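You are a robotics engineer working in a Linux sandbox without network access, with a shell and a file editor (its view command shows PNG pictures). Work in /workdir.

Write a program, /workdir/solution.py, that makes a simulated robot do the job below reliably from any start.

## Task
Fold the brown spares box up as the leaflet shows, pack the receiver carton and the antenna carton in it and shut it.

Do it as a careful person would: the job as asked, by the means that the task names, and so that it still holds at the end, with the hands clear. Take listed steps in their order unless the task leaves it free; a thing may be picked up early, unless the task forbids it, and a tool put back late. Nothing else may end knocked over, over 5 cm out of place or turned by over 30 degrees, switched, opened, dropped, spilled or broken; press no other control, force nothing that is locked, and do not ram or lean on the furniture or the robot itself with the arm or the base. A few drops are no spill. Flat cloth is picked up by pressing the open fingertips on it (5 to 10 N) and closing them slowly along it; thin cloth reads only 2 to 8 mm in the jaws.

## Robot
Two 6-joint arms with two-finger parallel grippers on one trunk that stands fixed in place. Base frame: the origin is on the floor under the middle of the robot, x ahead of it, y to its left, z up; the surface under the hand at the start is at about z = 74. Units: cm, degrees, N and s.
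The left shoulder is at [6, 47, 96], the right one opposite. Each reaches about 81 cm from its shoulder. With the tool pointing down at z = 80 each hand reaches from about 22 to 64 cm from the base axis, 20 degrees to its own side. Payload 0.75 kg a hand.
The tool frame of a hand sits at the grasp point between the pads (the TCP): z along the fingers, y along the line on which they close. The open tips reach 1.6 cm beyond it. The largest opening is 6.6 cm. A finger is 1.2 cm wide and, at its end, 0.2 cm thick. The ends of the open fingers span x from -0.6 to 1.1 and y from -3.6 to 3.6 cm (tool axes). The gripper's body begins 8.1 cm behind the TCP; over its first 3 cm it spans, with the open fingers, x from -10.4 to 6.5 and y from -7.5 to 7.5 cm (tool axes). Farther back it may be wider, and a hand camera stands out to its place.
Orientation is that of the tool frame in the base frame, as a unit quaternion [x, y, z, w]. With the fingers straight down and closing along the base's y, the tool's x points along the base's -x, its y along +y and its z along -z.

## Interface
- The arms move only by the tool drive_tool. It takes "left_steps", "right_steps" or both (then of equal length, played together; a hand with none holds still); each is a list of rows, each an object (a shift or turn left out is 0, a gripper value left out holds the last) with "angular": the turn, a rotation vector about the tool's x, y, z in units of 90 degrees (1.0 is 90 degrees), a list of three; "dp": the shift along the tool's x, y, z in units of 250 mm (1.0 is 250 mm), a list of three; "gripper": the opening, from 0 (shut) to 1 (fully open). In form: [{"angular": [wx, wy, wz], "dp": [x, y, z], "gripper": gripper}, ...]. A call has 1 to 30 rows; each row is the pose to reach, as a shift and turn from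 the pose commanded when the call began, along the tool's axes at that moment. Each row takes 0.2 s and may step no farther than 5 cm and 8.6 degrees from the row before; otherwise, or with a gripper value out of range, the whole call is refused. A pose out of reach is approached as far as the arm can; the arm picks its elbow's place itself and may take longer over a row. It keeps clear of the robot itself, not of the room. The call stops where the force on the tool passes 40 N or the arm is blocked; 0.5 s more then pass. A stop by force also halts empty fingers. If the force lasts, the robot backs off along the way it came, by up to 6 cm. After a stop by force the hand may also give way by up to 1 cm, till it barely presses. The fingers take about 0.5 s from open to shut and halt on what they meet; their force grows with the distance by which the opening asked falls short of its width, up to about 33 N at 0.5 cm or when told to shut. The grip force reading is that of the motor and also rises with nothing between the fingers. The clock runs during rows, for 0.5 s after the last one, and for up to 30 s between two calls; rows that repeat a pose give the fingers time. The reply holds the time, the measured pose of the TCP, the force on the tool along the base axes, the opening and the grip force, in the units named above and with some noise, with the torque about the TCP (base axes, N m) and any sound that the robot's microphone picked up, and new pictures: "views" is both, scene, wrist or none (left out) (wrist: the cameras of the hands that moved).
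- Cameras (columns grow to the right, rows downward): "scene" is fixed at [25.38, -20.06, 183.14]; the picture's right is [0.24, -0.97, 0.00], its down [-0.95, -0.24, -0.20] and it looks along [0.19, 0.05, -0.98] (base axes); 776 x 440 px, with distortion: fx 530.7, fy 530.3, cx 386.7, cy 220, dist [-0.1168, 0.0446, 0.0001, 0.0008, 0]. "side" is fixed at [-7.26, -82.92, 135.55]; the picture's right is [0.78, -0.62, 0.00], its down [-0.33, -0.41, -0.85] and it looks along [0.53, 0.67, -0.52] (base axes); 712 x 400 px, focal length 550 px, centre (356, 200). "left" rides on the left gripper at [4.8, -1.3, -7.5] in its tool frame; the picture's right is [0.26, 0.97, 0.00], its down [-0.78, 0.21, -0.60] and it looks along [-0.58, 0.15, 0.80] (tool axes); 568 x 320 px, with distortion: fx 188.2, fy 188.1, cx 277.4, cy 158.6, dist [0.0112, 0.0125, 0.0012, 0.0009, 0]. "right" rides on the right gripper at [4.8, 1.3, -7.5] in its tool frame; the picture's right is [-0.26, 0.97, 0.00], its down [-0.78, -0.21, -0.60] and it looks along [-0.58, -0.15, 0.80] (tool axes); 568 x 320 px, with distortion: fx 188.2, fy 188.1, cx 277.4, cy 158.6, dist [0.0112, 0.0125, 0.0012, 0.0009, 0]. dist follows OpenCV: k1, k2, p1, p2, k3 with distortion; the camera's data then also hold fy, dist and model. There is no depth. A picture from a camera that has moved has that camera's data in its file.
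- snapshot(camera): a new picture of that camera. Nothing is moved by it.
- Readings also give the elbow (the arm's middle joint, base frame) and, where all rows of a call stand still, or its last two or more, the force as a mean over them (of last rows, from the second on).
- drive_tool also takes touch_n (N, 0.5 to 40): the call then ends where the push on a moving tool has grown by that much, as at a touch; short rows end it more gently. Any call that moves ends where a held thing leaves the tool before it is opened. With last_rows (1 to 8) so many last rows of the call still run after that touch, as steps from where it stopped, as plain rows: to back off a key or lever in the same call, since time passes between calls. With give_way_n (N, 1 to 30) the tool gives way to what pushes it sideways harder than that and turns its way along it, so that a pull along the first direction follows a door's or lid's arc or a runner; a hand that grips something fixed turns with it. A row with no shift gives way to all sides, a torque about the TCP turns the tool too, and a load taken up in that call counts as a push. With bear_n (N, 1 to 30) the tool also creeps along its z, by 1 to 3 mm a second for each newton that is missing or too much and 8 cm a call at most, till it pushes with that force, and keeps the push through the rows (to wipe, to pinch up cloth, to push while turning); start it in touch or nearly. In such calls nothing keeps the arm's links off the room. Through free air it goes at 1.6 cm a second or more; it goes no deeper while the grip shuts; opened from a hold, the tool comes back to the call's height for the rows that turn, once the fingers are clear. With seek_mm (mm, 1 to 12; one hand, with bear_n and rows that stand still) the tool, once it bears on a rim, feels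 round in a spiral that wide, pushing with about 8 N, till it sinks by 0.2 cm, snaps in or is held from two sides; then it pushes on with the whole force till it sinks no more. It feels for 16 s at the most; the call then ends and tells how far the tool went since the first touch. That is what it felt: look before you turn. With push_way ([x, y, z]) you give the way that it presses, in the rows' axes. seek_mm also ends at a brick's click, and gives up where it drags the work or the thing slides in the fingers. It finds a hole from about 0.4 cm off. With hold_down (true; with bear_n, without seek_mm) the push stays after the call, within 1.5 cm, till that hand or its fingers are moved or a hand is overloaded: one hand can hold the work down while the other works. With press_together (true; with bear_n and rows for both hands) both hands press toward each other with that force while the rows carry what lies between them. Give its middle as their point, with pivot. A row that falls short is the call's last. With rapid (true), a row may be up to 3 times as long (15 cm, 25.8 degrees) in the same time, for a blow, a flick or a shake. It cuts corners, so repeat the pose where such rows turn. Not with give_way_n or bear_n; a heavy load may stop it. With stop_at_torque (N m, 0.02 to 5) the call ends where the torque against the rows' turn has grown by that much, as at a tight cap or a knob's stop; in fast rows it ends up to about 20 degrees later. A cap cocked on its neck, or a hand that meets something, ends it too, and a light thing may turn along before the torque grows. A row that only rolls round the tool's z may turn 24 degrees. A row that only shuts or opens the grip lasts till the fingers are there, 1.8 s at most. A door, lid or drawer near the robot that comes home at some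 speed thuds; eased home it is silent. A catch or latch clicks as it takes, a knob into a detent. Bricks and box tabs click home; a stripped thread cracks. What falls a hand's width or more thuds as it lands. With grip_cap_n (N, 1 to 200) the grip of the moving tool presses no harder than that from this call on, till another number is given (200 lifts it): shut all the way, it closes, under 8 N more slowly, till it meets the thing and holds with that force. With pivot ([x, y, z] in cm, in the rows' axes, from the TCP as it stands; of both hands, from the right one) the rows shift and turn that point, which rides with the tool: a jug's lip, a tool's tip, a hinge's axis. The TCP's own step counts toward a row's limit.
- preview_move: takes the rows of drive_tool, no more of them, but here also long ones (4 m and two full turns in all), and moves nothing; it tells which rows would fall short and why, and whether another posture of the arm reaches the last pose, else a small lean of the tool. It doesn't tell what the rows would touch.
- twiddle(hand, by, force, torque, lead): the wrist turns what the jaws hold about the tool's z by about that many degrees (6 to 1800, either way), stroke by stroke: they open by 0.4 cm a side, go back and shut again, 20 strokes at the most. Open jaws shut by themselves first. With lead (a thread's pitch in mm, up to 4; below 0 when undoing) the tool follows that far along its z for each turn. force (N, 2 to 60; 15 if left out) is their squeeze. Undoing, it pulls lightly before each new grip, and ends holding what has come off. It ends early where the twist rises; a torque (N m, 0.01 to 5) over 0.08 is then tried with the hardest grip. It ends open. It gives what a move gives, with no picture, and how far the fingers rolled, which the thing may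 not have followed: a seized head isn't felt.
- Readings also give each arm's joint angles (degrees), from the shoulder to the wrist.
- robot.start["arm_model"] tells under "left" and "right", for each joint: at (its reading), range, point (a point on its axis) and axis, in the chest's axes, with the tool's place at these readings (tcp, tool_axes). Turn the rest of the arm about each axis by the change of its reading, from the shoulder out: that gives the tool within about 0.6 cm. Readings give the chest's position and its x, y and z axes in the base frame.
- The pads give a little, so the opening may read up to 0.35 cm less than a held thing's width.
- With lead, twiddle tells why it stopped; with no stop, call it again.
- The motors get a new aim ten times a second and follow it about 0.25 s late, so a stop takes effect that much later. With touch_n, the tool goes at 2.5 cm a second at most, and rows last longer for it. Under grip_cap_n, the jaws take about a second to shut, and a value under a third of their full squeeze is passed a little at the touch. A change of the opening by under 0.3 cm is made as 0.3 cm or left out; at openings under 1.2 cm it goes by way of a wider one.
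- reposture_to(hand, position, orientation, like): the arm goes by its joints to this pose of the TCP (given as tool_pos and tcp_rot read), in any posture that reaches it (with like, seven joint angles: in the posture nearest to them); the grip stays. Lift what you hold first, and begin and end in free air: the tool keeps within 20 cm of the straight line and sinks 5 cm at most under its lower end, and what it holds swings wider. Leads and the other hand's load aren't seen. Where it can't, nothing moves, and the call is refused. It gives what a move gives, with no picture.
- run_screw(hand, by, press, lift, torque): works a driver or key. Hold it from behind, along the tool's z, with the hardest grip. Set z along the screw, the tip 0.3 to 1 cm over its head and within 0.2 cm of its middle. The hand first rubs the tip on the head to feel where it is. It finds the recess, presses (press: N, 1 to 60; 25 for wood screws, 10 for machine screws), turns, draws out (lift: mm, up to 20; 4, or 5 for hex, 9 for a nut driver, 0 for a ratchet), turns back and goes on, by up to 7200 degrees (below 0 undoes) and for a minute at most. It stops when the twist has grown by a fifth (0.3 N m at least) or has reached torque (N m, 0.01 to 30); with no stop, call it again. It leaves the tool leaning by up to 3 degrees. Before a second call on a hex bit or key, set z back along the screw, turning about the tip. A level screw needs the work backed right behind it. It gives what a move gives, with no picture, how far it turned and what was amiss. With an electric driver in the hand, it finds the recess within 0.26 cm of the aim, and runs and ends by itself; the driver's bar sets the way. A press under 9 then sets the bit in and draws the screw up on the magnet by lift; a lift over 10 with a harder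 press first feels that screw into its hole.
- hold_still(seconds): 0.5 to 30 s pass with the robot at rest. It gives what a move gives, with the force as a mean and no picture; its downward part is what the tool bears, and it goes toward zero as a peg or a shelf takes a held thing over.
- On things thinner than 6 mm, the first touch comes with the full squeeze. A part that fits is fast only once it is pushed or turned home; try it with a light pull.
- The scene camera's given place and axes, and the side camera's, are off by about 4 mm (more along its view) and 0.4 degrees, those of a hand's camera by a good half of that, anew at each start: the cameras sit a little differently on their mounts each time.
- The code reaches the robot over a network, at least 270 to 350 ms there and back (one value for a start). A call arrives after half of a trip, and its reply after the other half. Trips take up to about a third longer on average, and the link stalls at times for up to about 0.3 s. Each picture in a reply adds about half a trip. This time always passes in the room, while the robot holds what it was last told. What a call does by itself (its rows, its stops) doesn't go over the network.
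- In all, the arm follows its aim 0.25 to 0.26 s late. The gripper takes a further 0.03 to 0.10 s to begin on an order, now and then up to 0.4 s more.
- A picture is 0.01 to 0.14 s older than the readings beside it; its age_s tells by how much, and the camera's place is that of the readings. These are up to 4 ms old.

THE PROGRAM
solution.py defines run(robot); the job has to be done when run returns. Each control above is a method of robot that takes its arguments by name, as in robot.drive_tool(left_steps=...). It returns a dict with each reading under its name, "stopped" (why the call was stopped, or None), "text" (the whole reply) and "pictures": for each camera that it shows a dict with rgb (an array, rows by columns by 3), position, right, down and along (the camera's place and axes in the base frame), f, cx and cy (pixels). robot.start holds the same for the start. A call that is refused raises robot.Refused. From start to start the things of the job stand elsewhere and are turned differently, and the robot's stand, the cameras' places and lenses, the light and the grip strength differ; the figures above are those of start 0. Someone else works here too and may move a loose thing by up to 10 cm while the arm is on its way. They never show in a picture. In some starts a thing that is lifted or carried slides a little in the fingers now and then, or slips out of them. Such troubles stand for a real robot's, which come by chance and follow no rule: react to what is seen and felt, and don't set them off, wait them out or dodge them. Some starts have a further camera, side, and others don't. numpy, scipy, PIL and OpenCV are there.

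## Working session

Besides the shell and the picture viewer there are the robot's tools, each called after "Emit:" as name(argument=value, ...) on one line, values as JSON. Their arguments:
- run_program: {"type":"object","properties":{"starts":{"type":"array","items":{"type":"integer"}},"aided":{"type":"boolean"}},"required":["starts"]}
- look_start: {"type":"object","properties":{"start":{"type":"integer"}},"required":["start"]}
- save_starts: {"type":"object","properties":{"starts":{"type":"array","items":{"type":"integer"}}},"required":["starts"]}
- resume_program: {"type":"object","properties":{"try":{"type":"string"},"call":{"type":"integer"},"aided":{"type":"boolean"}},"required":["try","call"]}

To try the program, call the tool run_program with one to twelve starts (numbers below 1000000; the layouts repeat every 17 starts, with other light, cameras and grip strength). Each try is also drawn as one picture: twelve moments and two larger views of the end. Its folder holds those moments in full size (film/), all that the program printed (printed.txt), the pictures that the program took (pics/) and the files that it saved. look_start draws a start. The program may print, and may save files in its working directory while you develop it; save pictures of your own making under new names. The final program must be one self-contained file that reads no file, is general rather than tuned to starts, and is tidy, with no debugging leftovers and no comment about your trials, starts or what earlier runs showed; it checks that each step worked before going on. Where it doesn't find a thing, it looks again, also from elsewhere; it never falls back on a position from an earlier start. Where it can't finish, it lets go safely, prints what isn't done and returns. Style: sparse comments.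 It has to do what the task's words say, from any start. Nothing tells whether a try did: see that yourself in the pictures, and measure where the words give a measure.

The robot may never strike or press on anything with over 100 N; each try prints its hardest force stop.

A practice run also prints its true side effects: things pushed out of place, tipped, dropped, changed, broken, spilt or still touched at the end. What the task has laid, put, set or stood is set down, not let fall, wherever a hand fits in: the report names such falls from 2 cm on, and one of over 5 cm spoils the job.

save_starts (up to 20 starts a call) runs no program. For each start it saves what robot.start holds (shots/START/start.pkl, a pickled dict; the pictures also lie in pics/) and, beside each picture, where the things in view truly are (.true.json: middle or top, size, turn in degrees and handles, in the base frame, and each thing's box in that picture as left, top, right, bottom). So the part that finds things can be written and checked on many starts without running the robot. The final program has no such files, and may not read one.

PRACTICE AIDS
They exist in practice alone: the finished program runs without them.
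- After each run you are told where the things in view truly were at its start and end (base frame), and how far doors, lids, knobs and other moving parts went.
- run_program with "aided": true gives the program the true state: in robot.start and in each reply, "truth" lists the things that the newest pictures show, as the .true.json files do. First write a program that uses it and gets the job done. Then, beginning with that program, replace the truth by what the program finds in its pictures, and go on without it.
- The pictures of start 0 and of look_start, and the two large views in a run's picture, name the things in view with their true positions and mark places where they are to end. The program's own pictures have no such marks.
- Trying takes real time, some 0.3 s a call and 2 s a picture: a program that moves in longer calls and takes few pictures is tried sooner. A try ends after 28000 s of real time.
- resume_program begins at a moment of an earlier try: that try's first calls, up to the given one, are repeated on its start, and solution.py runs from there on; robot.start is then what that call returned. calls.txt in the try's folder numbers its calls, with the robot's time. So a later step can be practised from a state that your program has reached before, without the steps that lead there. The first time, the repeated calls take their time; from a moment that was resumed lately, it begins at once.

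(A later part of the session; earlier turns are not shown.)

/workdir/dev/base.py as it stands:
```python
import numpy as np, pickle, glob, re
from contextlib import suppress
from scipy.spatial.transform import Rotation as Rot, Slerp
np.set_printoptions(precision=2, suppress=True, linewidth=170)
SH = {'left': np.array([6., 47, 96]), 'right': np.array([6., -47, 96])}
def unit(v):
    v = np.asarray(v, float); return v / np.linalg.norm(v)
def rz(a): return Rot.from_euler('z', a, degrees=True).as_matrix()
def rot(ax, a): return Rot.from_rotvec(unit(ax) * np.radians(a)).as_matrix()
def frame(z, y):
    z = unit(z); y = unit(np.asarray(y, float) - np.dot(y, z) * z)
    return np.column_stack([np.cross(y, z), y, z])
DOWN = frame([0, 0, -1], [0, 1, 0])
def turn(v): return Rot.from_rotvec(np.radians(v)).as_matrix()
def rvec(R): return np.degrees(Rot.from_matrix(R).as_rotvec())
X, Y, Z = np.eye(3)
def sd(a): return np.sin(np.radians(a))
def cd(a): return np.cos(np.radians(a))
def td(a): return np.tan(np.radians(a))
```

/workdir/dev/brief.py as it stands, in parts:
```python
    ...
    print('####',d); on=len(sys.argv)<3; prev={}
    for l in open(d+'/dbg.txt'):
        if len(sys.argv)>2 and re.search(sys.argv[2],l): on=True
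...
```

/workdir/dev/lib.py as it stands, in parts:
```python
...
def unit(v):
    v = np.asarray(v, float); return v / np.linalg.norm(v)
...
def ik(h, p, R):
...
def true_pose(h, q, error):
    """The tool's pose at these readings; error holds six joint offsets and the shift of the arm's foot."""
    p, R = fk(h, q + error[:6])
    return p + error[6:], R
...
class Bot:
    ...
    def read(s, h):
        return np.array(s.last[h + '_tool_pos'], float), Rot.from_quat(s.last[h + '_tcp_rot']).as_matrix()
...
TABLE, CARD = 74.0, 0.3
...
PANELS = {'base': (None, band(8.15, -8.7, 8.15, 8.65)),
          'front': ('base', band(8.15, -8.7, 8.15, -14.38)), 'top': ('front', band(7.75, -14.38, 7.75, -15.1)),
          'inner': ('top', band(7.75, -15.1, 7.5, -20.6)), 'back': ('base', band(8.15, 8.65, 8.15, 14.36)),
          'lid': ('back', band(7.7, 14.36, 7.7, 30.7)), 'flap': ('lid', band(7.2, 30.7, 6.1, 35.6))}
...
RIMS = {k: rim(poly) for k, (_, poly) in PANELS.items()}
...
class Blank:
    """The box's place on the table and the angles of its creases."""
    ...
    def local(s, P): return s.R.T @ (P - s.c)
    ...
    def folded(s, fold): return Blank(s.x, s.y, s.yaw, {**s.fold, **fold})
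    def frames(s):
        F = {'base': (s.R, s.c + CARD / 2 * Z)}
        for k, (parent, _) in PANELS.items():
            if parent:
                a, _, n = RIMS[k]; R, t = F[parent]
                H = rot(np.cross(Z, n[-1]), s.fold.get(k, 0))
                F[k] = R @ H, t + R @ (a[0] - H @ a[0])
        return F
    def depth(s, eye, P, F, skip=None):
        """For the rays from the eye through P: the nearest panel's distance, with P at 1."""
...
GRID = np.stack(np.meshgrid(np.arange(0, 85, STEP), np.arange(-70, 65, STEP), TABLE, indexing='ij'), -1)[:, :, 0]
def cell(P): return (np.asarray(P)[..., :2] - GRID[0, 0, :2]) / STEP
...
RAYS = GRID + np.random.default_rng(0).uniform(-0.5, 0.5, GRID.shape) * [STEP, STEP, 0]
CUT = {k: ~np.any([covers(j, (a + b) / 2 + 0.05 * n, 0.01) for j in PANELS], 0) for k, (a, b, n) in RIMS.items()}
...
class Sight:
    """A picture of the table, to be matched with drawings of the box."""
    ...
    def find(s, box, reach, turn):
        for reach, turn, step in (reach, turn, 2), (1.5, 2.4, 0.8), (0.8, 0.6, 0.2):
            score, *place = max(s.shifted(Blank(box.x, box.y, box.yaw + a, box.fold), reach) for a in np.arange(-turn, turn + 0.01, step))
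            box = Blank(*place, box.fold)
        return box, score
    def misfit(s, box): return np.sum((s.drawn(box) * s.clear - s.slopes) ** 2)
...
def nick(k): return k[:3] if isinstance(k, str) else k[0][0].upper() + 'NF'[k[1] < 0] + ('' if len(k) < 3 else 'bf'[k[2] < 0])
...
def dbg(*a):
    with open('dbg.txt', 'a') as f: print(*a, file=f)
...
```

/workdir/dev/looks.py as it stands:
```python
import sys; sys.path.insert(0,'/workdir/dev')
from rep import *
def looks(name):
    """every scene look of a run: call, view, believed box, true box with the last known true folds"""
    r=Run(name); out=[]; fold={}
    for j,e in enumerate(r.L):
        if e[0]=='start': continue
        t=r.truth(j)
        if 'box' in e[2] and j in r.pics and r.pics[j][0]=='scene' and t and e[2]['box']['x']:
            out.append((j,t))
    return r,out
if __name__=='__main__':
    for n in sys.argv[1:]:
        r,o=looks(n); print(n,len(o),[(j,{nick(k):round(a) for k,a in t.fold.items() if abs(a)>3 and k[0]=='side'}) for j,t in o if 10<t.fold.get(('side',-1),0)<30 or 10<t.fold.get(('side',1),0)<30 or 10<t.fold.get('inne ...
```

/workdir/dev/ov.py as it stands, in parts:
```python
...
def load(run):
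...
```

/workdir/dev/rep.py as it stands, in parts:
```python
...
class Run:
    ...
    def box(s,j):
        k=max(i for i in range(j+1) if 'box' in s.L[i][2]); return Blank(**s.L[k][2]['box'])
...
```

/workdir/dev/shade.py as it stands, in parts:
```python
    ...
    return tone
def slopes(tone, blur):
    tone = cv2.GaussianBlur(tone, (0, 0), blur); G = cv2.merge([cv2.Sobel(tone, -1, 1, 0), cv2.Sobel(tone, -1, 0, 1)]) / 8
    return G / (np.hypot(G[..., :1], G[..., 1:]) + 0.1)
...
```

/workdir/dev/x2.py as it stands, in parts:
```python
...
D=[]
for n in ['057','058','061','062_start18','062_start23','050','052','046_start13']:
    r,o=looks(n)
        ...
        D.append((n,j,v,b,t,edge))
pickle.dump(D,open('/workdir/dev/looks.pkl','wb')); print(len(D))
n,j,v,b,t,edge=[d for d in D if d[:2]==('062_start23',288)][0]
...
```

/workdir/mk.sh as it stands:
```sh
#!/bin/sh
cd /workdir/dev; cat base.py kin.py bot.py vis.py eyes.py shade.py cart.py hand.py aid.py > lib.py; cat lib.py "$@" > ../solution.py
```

```bash
cd /workdir; cat > dev/x3.py <<'E'
import sys,time; sys.path.insert(0,'/workdir/dev')
from looks import *
from multiprocessing import Pool
D=pickle.load(open('/workdir/dev/looks.pkl','rb'))
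SKY = np.mgrid[-0.7:0.8:0.35, -0.7:0.8:0.35].reshape(2, -1).T
OPT=dict(sh=0.6,cr=0.1)
def shadow(raised):
    dark = np.zeros(GRID.shape[:2], np.uint8)
    for slant in SKY * bool(raised):
        mask = np.zeros_like(dark)
        for C in raised: cv2.fillConvexPoly(mask, np.int32(16 * cell(C[:, :2] + slant * (C[:, 2:] - TABLE)))[:, ::-1], 1, shift=4)
        dark += mask
    return cv2.GaussianBlur(np.log(1 - OPT['sh'] / len(SKY) * np.float32(dark)), (0, 0), 1.5)
def render(box, eye, ground):
    F = box.frames(); corners = {k: RIMS[k][0] @ R.T + t for k, (R, t) in F.items()}
    raised = {k: C for k, C in corners.items() if C[:, 2].max() > TABLE + 0.8}
    dim = shadow(list(raised.values())); tone = ground + dim * (ground == 0); nearest = np.full(tone.shape, np.inf)
    for k, (R, t) in F.items():
        a, _, n = RIMS[k]; C = corners[k] - eye
        C = cell(eye + C * (TABLE - eye[2]) / np.minimum(C[:, 2:], -1)).astype(int)
        part = tuple(map(slice, np.maximum(C.min(0) - 3, 0), np.maximum(C.max(0) + 5, 0)))
        N = np.vstack([Z, -Z, n]) @ R.T; rate = (RAYS[part] - eye) @ N.T
        m = (np.r_[CARD / 2, CARD / 2, np.sum(a * n, 1)] + N @ (t - eye)) / rate
        enter = np.where(rate < 0, m, 0); depth = enter.max(-1)
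        hit = (depth < np.where(rate > 0, m, np.inf).min(-1)) & (depth < nearest[part])
        shade = np.where(np.r_[0, 0, CUT[k]], -0.45, -0.23 - 0.65 * np.clip(1 - N[:, 2], 0, 1) ** 1.7)[enter.argmax(-1)]
        crease = np.any(((m - depth[..., None]) * rate < 0.3) & np.r_[False, False, ~CUT[k]], -1)
        nearest[part][hit] = depth[hit]; tone[part][hit] = (shade - OPT['cr'] * crease + dim[part] * (k not in raised))[hit]
    return tone
lib.render=render
def one(a):
    i,opt=a; OPT.update(opt); n,j,v,b,t,edge=D[i]
    fold={k:(74 if k[0]=='side' and 35<x<74 else x) for k,x in b.fold.items()}
    S=Sight(v,edge); f,sc=S.find(Blank(t.x+1,t.y-1,t.yaw+3,fold),6,6)
    d=f.local(t.c); return n,j,d[0],d[1],(t.yaw-f.yaw+180)%360-180,sc
if __name__=='__main__':
    with Pool(2) as P:
        for opt in (dict(sh=0,cr=0),dict(sh=.6,cr=0),dict(sh=0,cr=.08),dict(sh=.6,cr=.08)):
            t0=time.time(); R=P.map(one,[(i,opt) for i in range(len(D))]); E=[]
            for n in dict.fromkeys(r[0] for r in R):
                A=np.array([r[2:] for r in R if r[0]==n]); A[:,:3]-=np.median(A[:,:3],0); E+=[(n,r[1],*a) for r,a in zip([r for r in R if r[0]==n],A)]
            A=np.array([e[2:] for e in E]); e=np.hypot(A[:,0],A[:,1])
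            print(opt,'rms',np.sqrt((A[:,:3]**2).mean(0)),'score',np.percentile(A[:,3],[0,5,50]),f'{time.time()-t0:.0f}s',[(E[i][0][-5:],E[i][1],round(float(e[i]),2)) for i in np.argsort(-e)[:7]])
E
python3 dev/x3.py
```

```text
{'sh': 0, 'cr': 0} rms [0.33 0.63 1.07] score [0.14 0.33 0.72] 61s [('art23', 828, 5.45), ('art13', 397, 4.91), ('052', 489, 3.99), ('052', 497, 3.92), ('057', 695, 3.86), ('057', 733, 3.28), ('050', 726, 1.83)]
{'sh': 0.6, 'cr': 0} rms [0.41 0.54 1.03] score [0.16 0.37 0.74] 63s [('art13', 397, 8.3), ('052', 489, 4.04), ('052', 497, 3.94), ('art23', 828, 3.22), ('050', 726, 1.74), ('050', 714, 0.98), ('058', 690, 0.78)]
{'sh': 0, 'cr': 0.08} rms [0.29 0.61 1.03] score [0.15 0.34 0.75] 58s [('art23', 828, 5.39), ('art13', 397, 4.88), ('052', 489, 3.99), ('052', 497, 3.91), ('057', 809, 2.24), ('057', 733, 2.21), ('057', 703, 1.99)]
{'sh': 0.6, 'cr': 0.08} rms [0.41 0.53 1.09] score [0.15 0.36 0.76] 58s [('art13', 397, 8.02), ('052', 489, 4.07), ('052', 497, 3.92), ('art23', 828, 3.16), ('050', 726, 1.76), ('057', 695, 0.93), ('050', 714, 0.88)]
```

```bash
cd /workdir; cat > dev/x4.py <<'E'
from x3 import *
import x3
keep=set()
for n in ['057','058','061','062_start18','062_start23','050','052']:
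    for l in open(sorted(glob.glob(f'/workdir/runs/{n}*'))[0]+'/dbg.txt'):
        m=re.match(r'\[(\d+)\] (look|watch)',l)
        if m: keep.add((n,int(m[1])))
I=[i for i,d in enumerate(D) if d[:2] in keep and d[:2] not in (('052',489),('052',497),('050',726),('050',714),('057',695),('057',733),('057',703),('057',809))]
def folds(a):
    i,opt=a; OPT.update(opt); n,j,v,b,t,edge=D[i]; S=Sight(v,edge)
    b.fold={k:(76 if k[0]=='side' and 35<x<76 else x) for k,x in b.fold.items()}
    b=S.find(Blank(t.x,t.y,t.yaw,b.fold),2,2)[0]; out=[]
    for k in PANELS:
        if k in ('base','top','flap') or (b.fold.get('front',0)>45 and k in ('inner',('ear',1,-1),('ear',-1,-1))): continue
        A=list(range(0,91,10)); mis=np.array([S.misfit(b.folded({k:a})) for a in A]); m0=S.misfit(b); now=b.fold.get(k,0)
        wrong=np.array([abs(a-now)>25 for a in A]); out.append((n,j,nick(k),now,A[np.argmin(np.where(wrong,mis,1e9))],mis[wrong].min()-m0))
    return out
if __name__=='__main__':
  with Pool(2) as P:
    for opt in (dict(sh=0,cr=0),dict(sh=.6,cr=0),dict(sh=.6,cr=.08),dict(sh=.45,cr=.08)):
        t0=time.time(); R=P.map(one,[(i,opt) for i in I]); E=[]
        for n in dict.fromkeys(r[0] for r in R):
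            A=np.array([r[2:] for r in R if r[0]==n]); A[:,:3]-=np.median(A[:,:3],0); E+=[(n,r[1],*a) for r,a in zip([r for r in R if r[0]==n],A)]
        A=np.array([e[2:] for e in E]); e=np.hypot(A[:,0],A[:,1])
        print(len(I),opt,'rms',np.sqrt((A[:,:3]**2).mean(0)),'score',np.percentile(A[:,3],[0,5,50]),f'{time.time()-t0:.0f}s',[(E[i][0][-5:],E[i][1],round(float(e[i]),2)) for i in np.argsort(-e)[:7]])
        F=sum(P.map(folds,[(i,opt) for i in I[::3]]),[]); F.sort(key=lambda f:f[-1])
        print('   margins',np.percentile([f[-1] for f in F],[0,1,5,20,50]),[(f[0][-3:],f[1],f[2],round(f[3]),f[4],int(f[5])) for f in F[:8]])
E
cd dev; python3 x4.py
```

```text
173 {'sh': 0, 'cr': 0} rms [0.19 0.11 0.55] score [0.32 0.54 0.77] 30s [('art23', 263, 1.3), ('art23', 261, 1.3), ('art23', 236, 0.81), ('art18', 100, 0.44), ('art18', 70, 0.42), ('art18', 81, 0.39), ('art18', 111, 0.36)]
   margins [-175.96  -23.73    2.03   13.32   70.67] [('t18', 336, 'SN', 76, 50, -175), ('t18', 278, 'SN', 76, 50, -151), ('050', 732, 'bac', 90, 0, -147), ('t23', 261, 'SF', 76, 50, -127), ('050', 732, 'lid', 90, 0, -84), ('t23', 299, 'SF', 76, 50, -30), ('t23', 407, 'SF', 76, 50, -22), ('052', 297, 'SN', 76, 40, -18)]
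173 {'sh': 0.6, 'cr': 0} rms [0.11 0.1  0.48] score [0.37 0.58 0.83] 29s [('057', 714, 0.61), ('057', 716, 0.41), ('057', 792, 0.4), ('057', 752, 0.39), ('057', 754, 0.39), ('057', 790, 0.38), ('057', 828, 0.38)]
   margins [-308.09  -42.35    1.04   30.92   72.98] [('050', 732, 'bac', 90, 0, -308), ('057', 790, 'lid', 90, 10, -98), ('057', 754, 'lid', 90, 10, -95), ('057', 716, 'lid', 90, 10, -84), ('050', 732, 'lid', 90, 30, -76), ('057', 828, 'lid', 90, 10, -75), ('t23', 261, 'SF', 76, 50, -38), ('050', 510, 'WF', 20, 50, -28)]
173 {'sh': 0.6, 'cr': 0.08} rms [0.11 0.1  0.52] score [0.36 0.59 0.82] 30s [('057', 714, 0.64), ('057', 790, 0.41), ('057', 716, 0.4), ('057', 754, 0.39), ('057', 752, 0.39), ('057', 705, 0.39), ('057', 828, 0.38)]
   margins [-272.22  -33.17    2.98   36.83   76.92] [('050', 732, 'bac', 90, 0, -272), ('050', 732, 'lid', 90, 0, -88), ('057', 790, 'lid', 90, 10, -74), ('057', 828, 'lid', 90, 10, -53), ('057', 716, 'lid', 90, 10, -51), ('057', 754, 'lid', 90, 0, -41), ('t23', 261, 'SF', 76, 50, -32), ('050', 510, 'WF', 20, 50, -23)]
173 {'sh': 0.45, 'cr': 0.08} rms [0.11 0.1  0.49] score [0.39 0.62 0.86] 31s [('057', 714, 0.53), ('art18', 70, 0.37), ('057', 792, 0.37), ('art23', 81, 0.37), ('057', 790, 0.36), ('057', 716, 0.35), ('057', 705, 0.35)]
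   margins [-224.14  -19.29    7.12   26.11   68.52] [('050', 732, 'bac', 90, 0, -224), ('t23', 261, 'SF', 76, 50, -124), ('050', 732, 'lid', 90, 0, -100), ('057', 754, 'lid', 90, 10, -48), ('057', 828, 'lid', 90, 10, -44), ('057', 790, 'lid', 90, 10, -41), ('t23', 834, 'EFb', 89, 0, -16), ('061', 798, 'EFb', 89, 0, -12)]
```

```bash
cd /workdir/dev; python3 - <<'E'
import re
s=open('x3.py').read()
s=s.replace("for slant in SKY * bool(raised):","for slant in SKY * OPT.get('w',1):").replace("-0.23 - 0.65 * np.clip(1 - N[:, 2], 0, 1) ** 1.7","-OPT.get('b',.23) - OPT.get('a',.65) * np.clip(1 - N[:, 2], 0, 1) ** OPT.get('p',1.7)").replace("(0, 0), 1.5)","(0, 0), OPT.get('bl',1.5))")
open('x3.py','w').write(s)
E
cat > x5.py <<'E'
from x4 import *
J=[i for i in I if not (D[i][0] in('057','050') and D[i][1]>700)][::2]
def pose(i):
    n,j,v,b,t,edge=D[i]; S=Sight(v,edge); b.fold={k:(76 if k[0]=='side' and 35<x<76 else x) for k,x in b.fold.items()}
    return S,S.find(Blank(t.x,t.y,t.yaw,b.fold),2,2)[0]
SB=[pose(i) for i in J]
def cost(opt):
    OPT.clear(); OPT.update(opt); return np.mean([S.misfit(b)-np.sum(S.slopes**2) for S,b in SB])
if __name__=='__main__':
  base=dict(sh=.6,cr=.08,w=1,a=.65,b=.23,p=1.7,bl=1.5)
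  with Pool(2) as P:
    for k,vals in dict(sh=[0,.4,.5,.6,.7,.8],cr=[0,.04,.08,.12],w=[.5,.75,1,1.3],a=[.3,.45,.65,.8],b=[.15,.19,.23],p=[1,1.3,1.7,2.2],bl=[1,1.5,2.5]).items():
        c=P.map(cost,[{**base,k:x} for x in vals]); print(k,vals,np.round(c,0))
E
python3 x5.py
```

```text
sh [0, 0.4, 0.5, 0.6, 0.7, 0.8] [-433. -553. -556. -540. -498. -418.]
cr [0, 0.04, 0.08, 0.12] [-491. -530. -540. -532.]
w [0.5, 0.75, 1, 1.3] [-550. -568. -540. -489.]
a [0.3, 0.45, 0.65, 0.8] [-371. -491. -540. -535.]
b [0.15, 0.19, 0.23] [-546. -548. -540.]
p [1, 1.3, 1.7, 2.2] [-540. -541. -540. -537.]
bl [1, 1.5, 2.5] [-527. -540. -549.]
```

```bash
cd /workdir/dev; sed -i "s/base=dict(.*/base=dict(sh=.55,cr=.08,w=.75,a=.7,b=.2,p=1.5,bl=2)/; s/for k,vals in dict(.*).items/for k,vals in dict(sh=[.45,.5,.55,.6,.65],w=[.5,.62,.75,.87],a=[.6,.7,.8],bl=[1.5,2,2.5,3.5]).items/" x5.py; python3 x5.py
sed -i "s/for opt in (dict(sh=0,cr=0),dict(sh=.6,cr=0),dict(sh=.6,cr=.08),dict(sh=.45,cr=.08)):/for opt in (dict(sh=.55,cr=.08,w=.7,a=.7,b=.2,p=1.5,bl=2),dict(sh=.6,cr=.08,w=.7,a=.65,b=.2,p=1.5,bl=2)):/; s/^I=\(.*\)\]$/I=\1 and not (d[0] in('057','050') and d[1]>700)]/; s/I\[::3\]/I[::2]/" x4.py; python3 x4.py
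```

```text
sh [0.45, 0.5, 0.55, 0.6, 0.65] [-576. -579. -578. -573. -563.]
w [0.5, 0.62, 0.75, 0.87] [-560. -572. -578. -575.]
a [0.6, 0.7, 0.8] [-583. -578. -567.]
bl [1.5, 2, 2.5, 3.5] [-578. -578. -577. -572.]
160 {'sh': 0.55, 'cr': 0.08, 'w': 0.7, 'a': 0.7, 'b': 0.2, 'p': 1.5, 'bl': 2} rms [0.1  0.07 0.37] score [0.59 0.65 0.85] 37s [('art23', 81, 0.38), ('art18', 70, 0.36), ('art23', 92, 0.34), ('art18', 100, 0.33), ('052', 431, 0.32), ('art18', 81, 0.31), ('art23', 70, 0.29)]
   margins [-140.82   -7.02   12.05   41.08   91.88] [('050', 531, 'WF', 91, 0, -140), ('050', 606, 'WN', 91, 50, -106), ('t23', 263, 'SF', 76, 50, -81), ('061', 788, 'EFb', 89, 0, -33), ('t23', 834, 'EFb', 89, 0, -18), ('061', 788, 'ENb', 89, 50, -7), ('t23', 81, 'WN', 0, 80, -7), ('052', 131, 'ENb', 0, 30, -7)]
160 {'sh': 0.6, 'cr': 0.08, 'w': 0.7, 'a': 0.65, 'b': 0.2, 'p': 1.5, 'bl': 2} rms [0.1  0.06 0.37] score [0.56 0.65 0.86] 36s [('art23', 81, 0.38), ('art18', 70, 0.35), ('art23', 92, 0.34), ('art18', 100, 0.32), ('052', 431, 0.31), ('art18', 81, 0.3), ('art23', 70, 0.29)]
   margins [-133.86   -6.89   12.62   47.63   91.27] [('050', 531, 'WF', 91, 0, -133), ('050', 606, 'WN', 91, 60, -93), ('061', 788, 'EFb', 89, 0, -32), ('t23', 263, 'SF', 76, 50, -21), ('t23', 834, 'EFb', 89, 0, -16), ('t18', 174, 'EFb', 0, 90, -12), ('t18', 587, 'WF', 20, 50, -8), ('t23', 81, 'WN', 0, 80, -8)]
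```

```bash
cd /workdir/dev; cp job.py job_062.py; cp shade.py shade_062.py; python3 - <<'E'
import sys; sys.path.insert(0,'/workdir/dev')
s=open('shade.py').read()
i=s.index('def render'); j=s.index('def slopes')
s=s[:i]+'''SKY = np.mgrid[-2:3, -2:3].reshape(2, -1).T / 4
def shadow(outlines):
    """The dimming (log) of the table under the panels with these corners, which hide a part of the sky."""
    hidden = np.zeros(GRID.shape[:2], np.float32)
    for slant in SKY:
        mask = np.zeros(hidden.shape, np.uint8)
        for C in outlines: cv2.fillConvexPoly(mask, np.int32(16 * cell(C[:, :2] + slant * (C[:, 2:] - TABLE)))[:, ::-1], 1, shift=4)
        hidden += mask
    return cv2.GaussianBlur(np.log(1 - 0.6 * hidden / len(SKY)), (0, 0), 2)
def render(box, eye, ground):
    """Draws the box's brightness (log, relative to the table) over the ground, on the table's grid as seen from the eye."""
    frames = box.frames(); corners = {k: RIMS[k][0] @ R.T + t for k, (R, t) in frames.items()}
    raised = {k: C for k, C in corners.items() if C[:, 2].max() > TABLE + 0.8}
    dim = shadow(raised.values()); tone = ground + dim * (ground == 0); nearest = np.full(tone.shape, np.inf)
    for k, (R, t) in frames.items():
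        a, _, n = RIMS[k]; C = corners[k] - eye
        C = cell(eye + C * (TABLE - eye[2]) / np.minimum(C[:, 2:], -1)).astype(int)
        part = tuple(map(slice, np.maximum(C.min(0) - 3, 0), np.maximum(C.max(0) + 5, 0)))
        N = np.vstack([Z, -Z, n]) @ R.T; rate = (RAYS[part] - eye) @ N.T
        m = (np.r_[CARD / 2, CARD / 2, np.sum(a * n, 1)] + N @ (t - eye)) / rate
        enter = np.where(rate < 0, m, 0); depth = enter.max(-1)
        hit = (depth < np.where(rate > 0, m, np.inf).min(-1)) & (depth < nearest[part])
        shade = np.where(np.r_[0, 0, CUT[k]], -0.45, -0.2 - 0.65 * np.clip(1 - N[:, 2], 0, 1) ** 1.5)[enter.argmax(-1)]
        crease = np.any(((m - depth[..., None]) * rate < 0.3)[..., 2:] & ~CUT[k], -1)
        nearest[part][hit] = depth[hit]; tone[part][hit] = (shade - 0.08 * crease + dim[part] * (k not in raised))[hit]
    return tone
'''+s[j:]
open('shade.py','w').write(s)
E
cd ..; ./mk.sh job.py
cat > dev/x6.py <<'E'
import sys; sys.path.insert(0,'/workdir/dev')
from rep import *
for n in ['057','061','062_start18','062_start23','050','052']:
    r=Run(n); txt=open(r.dir+'/dbg.txt').read().split('\n')
    for j,e in enumerate(r.L):
        if e[0]=='drive_tool' and e[1].get('grip_cap_n')==11 and r.L[j-1][1].get('grip_cap_n')!=11:
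            h='left' if 'left_steps' in e[1] else 'right'; out=[]
            P=[true_pose(h,ik(h,np.array(r.last[i][h+'_tool_pos']),Rot.from_quat(r.last[i][h+'_tcp_rot']).as_matrix()),e[5][h]) for i in range(j-4,j+2)]
            F=e[4][h][2]; o=-unit([F[0],F[1],0]); ax=np.cross(o,Z)
            roll=[np.degrees(np.arcsin(R[2,1]*np.sign(R[:,1]@o))) for p,R in P]
            T=[np.dot(r.last[i][h+'_ft_torque'],ax) for i in range(j-4,j+2)]
            z=[(p+R@[.4,-np.sign(R[:,1]@o)*3,1.6])[2]-74 for p,R in P]
            end=j
            while r.L[end+1][1].get('grip_cap_n') in (8,11): end+=1
            print(n[-5:],j,h[0],np.int32(np.round(o[:2])),'roll',np.round(roll[1:5],1),'T',np.round(T[1:5],2),'zin',np.round(z[3:5],2),'Fz',r.last[j-1][h+'_wrist_force'][2],'w',r.last[j-1][h+'_grip_width'],r.last[j][h+'_grip_width'],r.last[j][h+'_grasp_force'],'steps',end-j)
E
python3 dev/x6.py
```

```text
057 470 r [ 0 -1] roll [-3.1 -3.5 -3.4 -3.1] T [ 0.08  0.43  0.63 -0.03] zin [0.35 0.29] Fz 21.0 w 5.78 4.97 8.5 steps 7
057 526 r [1 0] roll [-3.7 -2.8 -3.  -2.9] T [-0.09 -0.09  0.57 -0.08] zin [0.3  0.31] Fz 21.0 w 5.78 5.57 9.2 steps 7
057 570 r [-1  0] roll [-3.  -3.4 -3.4 -2.9] T [ 0.04 -0.2  -0.73 -0.58] zin [0.33 0.31] Fz 22.8 w 5.8 5.06 9.2 steps 7
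061 226 r [1 0] roll [-2.9 -2.6 -2.6 -2.4] T [-0.08  0.04  0.77 -0.21] zin [0.25 0.23] Fz 22.4 w 6.54 6.08 9.5 steps 7
061 317 r [-1  0] roll [-1.4 -1.5 -1.8 -1.5] T [ 0.02 -0.21 -0.71 -0.7 ] zin [0.19 0.2 ] Fz 20.3 w 6.61 6.19 9.7 steps 6
061 373 l [0 1] roll [-2.8 -2.6 -2.5 -2.6] T [ 0.08  0.49  0.79 -0.33] zin [0.29 0.32] Fz 24.9 w 6.61 5.85 5.9 steps 7
061 540 r [ 0 -1] roll [-3.  -2.8 -2.9 -2.9] T [ 0.09  0.21  0.86 -0.29] zin [0.23 0.23] Fz 24.6 w 5.78 4.98 4.1 steps 7
061 584 r [1 0] roll [-3.2 -3.3 -3.2 -2.9] T [-0.03  0.05  0.56 -0.05] zin [0.28 0.26] Fz 24.8 w 5.66 5.05 6.2 steps 7
061 641 r [-1  0] roll [-3.5 -2.9 -3.  -3. ] T [ 0.07  0.31  0.42 -0.18] zin [0.23 0.22] Fz 19.3 w 5.74 5.24 10.1 steps 7
art18 161 r [1 0] roll [-2.7 -2.9 -2.9 -2.7] T [-0.04  0.17  0.72  0.15] zin [0.35 0.32] Fz 21.5 w 6.55 6.09 9.8 steps 7
art18 220 r [-1  0] roll [-2.8 -2.7 -2.7 -2.5] T [-0.01  0.55  0.84  0.51] zin [0.38 0.32] Fz 24.3 w 6.53 5.78 5.2 steps 1
art18 240 r [-1  0] roll [-1.3 -1.4 -1.5 -1.4] T [ 0.01 -0.25 -0.78 -0.49] zin [0.33 0.35] Fz 24.2 w 6.59 5.98 10.9 steps 7
art18 297 l [0 1] roll [-2.7 -3.1 -2.7 -2.5] T [ 0.05  0.45  0.77 -0.19] zin [0.3  0.28] Fz 23.4 w 6.51 6.11 9.2 steps 7
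art18 468 r [ 0 -1] roll [-3.3 -2.8 -3.1 -2.9] T [0.01 0.75 0.8  0.04] zin [0.36 0.36] Fz 26.0 w 5.75 4.94 4.6 steps 1
art18 510 r [ 0 -1] roll [-1.5 -1.9 -2.  -2. ] T [ 0.06 -0.2  -0.66 -0.62] zin [0.3 0.3] Fz 23.3 w 5.8 5.23 10.1 steps 7
art18 554 r [1 0] roll [-3.4 -2.9 -3.  -2.5] T [-0.    0.11  0.59  0.44] zin [0.63 0.57] Fz 22.8 w 5.73 4.83 2.8 steps 1
art18 574 r [1 0] roll [-1.7 -2.  -1.9 -2. ] T [-0.02  0.26 -0.78 -0.51] zin [0.32 0.34] Fz 21.6 w 5.8 5.75 10.0 steps 7
art18 635 r [-1  0] roll [-3.3 -3.3 -3.3 -3.1] T [0.38 0.31 0.39 0.16] zin [0.43 0.37] Fz 13.2 w 5.8 4.87 1.9 steps 1
art18 667 r [-1  0] roll [-1.9 -1.4 -1.6 -1.8] T [ 0.02 -0.25 -0.67 -0.56] zin [0.33 0.33] Fz 23.5 w 5.73 5.19 10.6 steps 7
art23 203 r [1 0] roll [-3.2 -2.6 -2.7 -2.3] T [-0.04  0.06  0.61 -0.06] zin [0.41 0.36] Fz 20.3 w 6.54 5.7 4.4 steps 4
art23 224 r [1 0] roll [-1.5 -1.5 -1.4 -1.5] T [-0.1  -0.3  -0.97 -0.6 ] zin [0.33 0.33] Fz 22.8 w 6.57 6.14 9.3 steps 7
art23 338 r [-1  0] roll [-3.  -2.9 -2.8 -2.6] T [ 0.02 -0.28 -0.71 -0.7 ] zin [0.2  0.21] Fz 23.5 w 6.6 6.17 9.5 steps 7
art23 395 l [0 1] roll [-2.6 -2.4 -2.4 -2.3] T [ 0.06  0.14  0.74 -0.43] zin [0.28 0.26] Fz 26.3 w 6.6 5.95 9.3 steps 7
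art23 569 r [ 0 -1] roll [-3.3 -3.5 -3.1 -2.7] T [0.09 0.61 0.37 0.34] zin [0.38 0.33] Fz 19.9 w 5.67 4.96 6.7 steps 1
art23 611 r [ 0 -1] roll [-1.2 -1.9 -2.  -1.8] T [ 0.05 -0.16 -0.63 -0.5 ] zin [0.31 0.29] Fz 21.0 w 5.8 5.27 9.2 steps 7
art23 655 r [1 0] roll [-3.4 -3.3 -3.4 -2.8] T [-0.04 -0.    0.54  0.24] zin [0.49 0.42] Fz 20.7 w 5.77 4.87 6.2 steps 7
art23 711 r [-1  0] roll [-3.  -3.1 -3.4 -3.1] T [ 0.03 -0.13  0.65 -0.43] zin [0.25 0.24] Fz 24.8 w 5.8 5.49 8.7 steps 7
050 462 r [ 0 -1] roll [-3.5 -3.  -3.  -2.8] T [ 0.08  0.54  0.85 -0.61] zin [0.35 0.32] Fz 25.6 w 5.82 5.27 9.1 steps 7
050 518 r [1 0] roll [-2.9 -3.4 -3.3 -2.9] T [0.01 0.09 0.49 0.14] zin [0.42 0.4 ] Fz 21.9 w 5.82 5.35 8.9 steps 7
050 593 r [-1  0] roll [-3.4 -3.2 -3.2 -3.2] T [ 0.02 -0.22 -0.76 -0.41] zin [0.37 0.36] Fz 24.1 w 5.78 5.29 9.1 steps 7
052 201 r [1 0] roll [-2.9 -2.6 -2.8 -2.7] T [-0.04  0.02  0.68  0.06] zin [0.31 0.31] Fz 18.7 w 6.54 6.1 8.5 steps 7
052 247 r [-1  0] roll [-2.8 -3.1 -3.1 -2.8] T [ 0.05 -0.2  -0.73 -0.61] zin [0.31 0.32] Fz 22.4 w 6.6 6.02 9.9 steps 7
052 305 l [0 1] roll [-2.9 -2.8 -2.5 -2.4] T [ 0.05  0.41  0.58 -0.06] zin [0.37 0.35] Fz 24.6 w 6.54 6.09 8.9 steps 7
```

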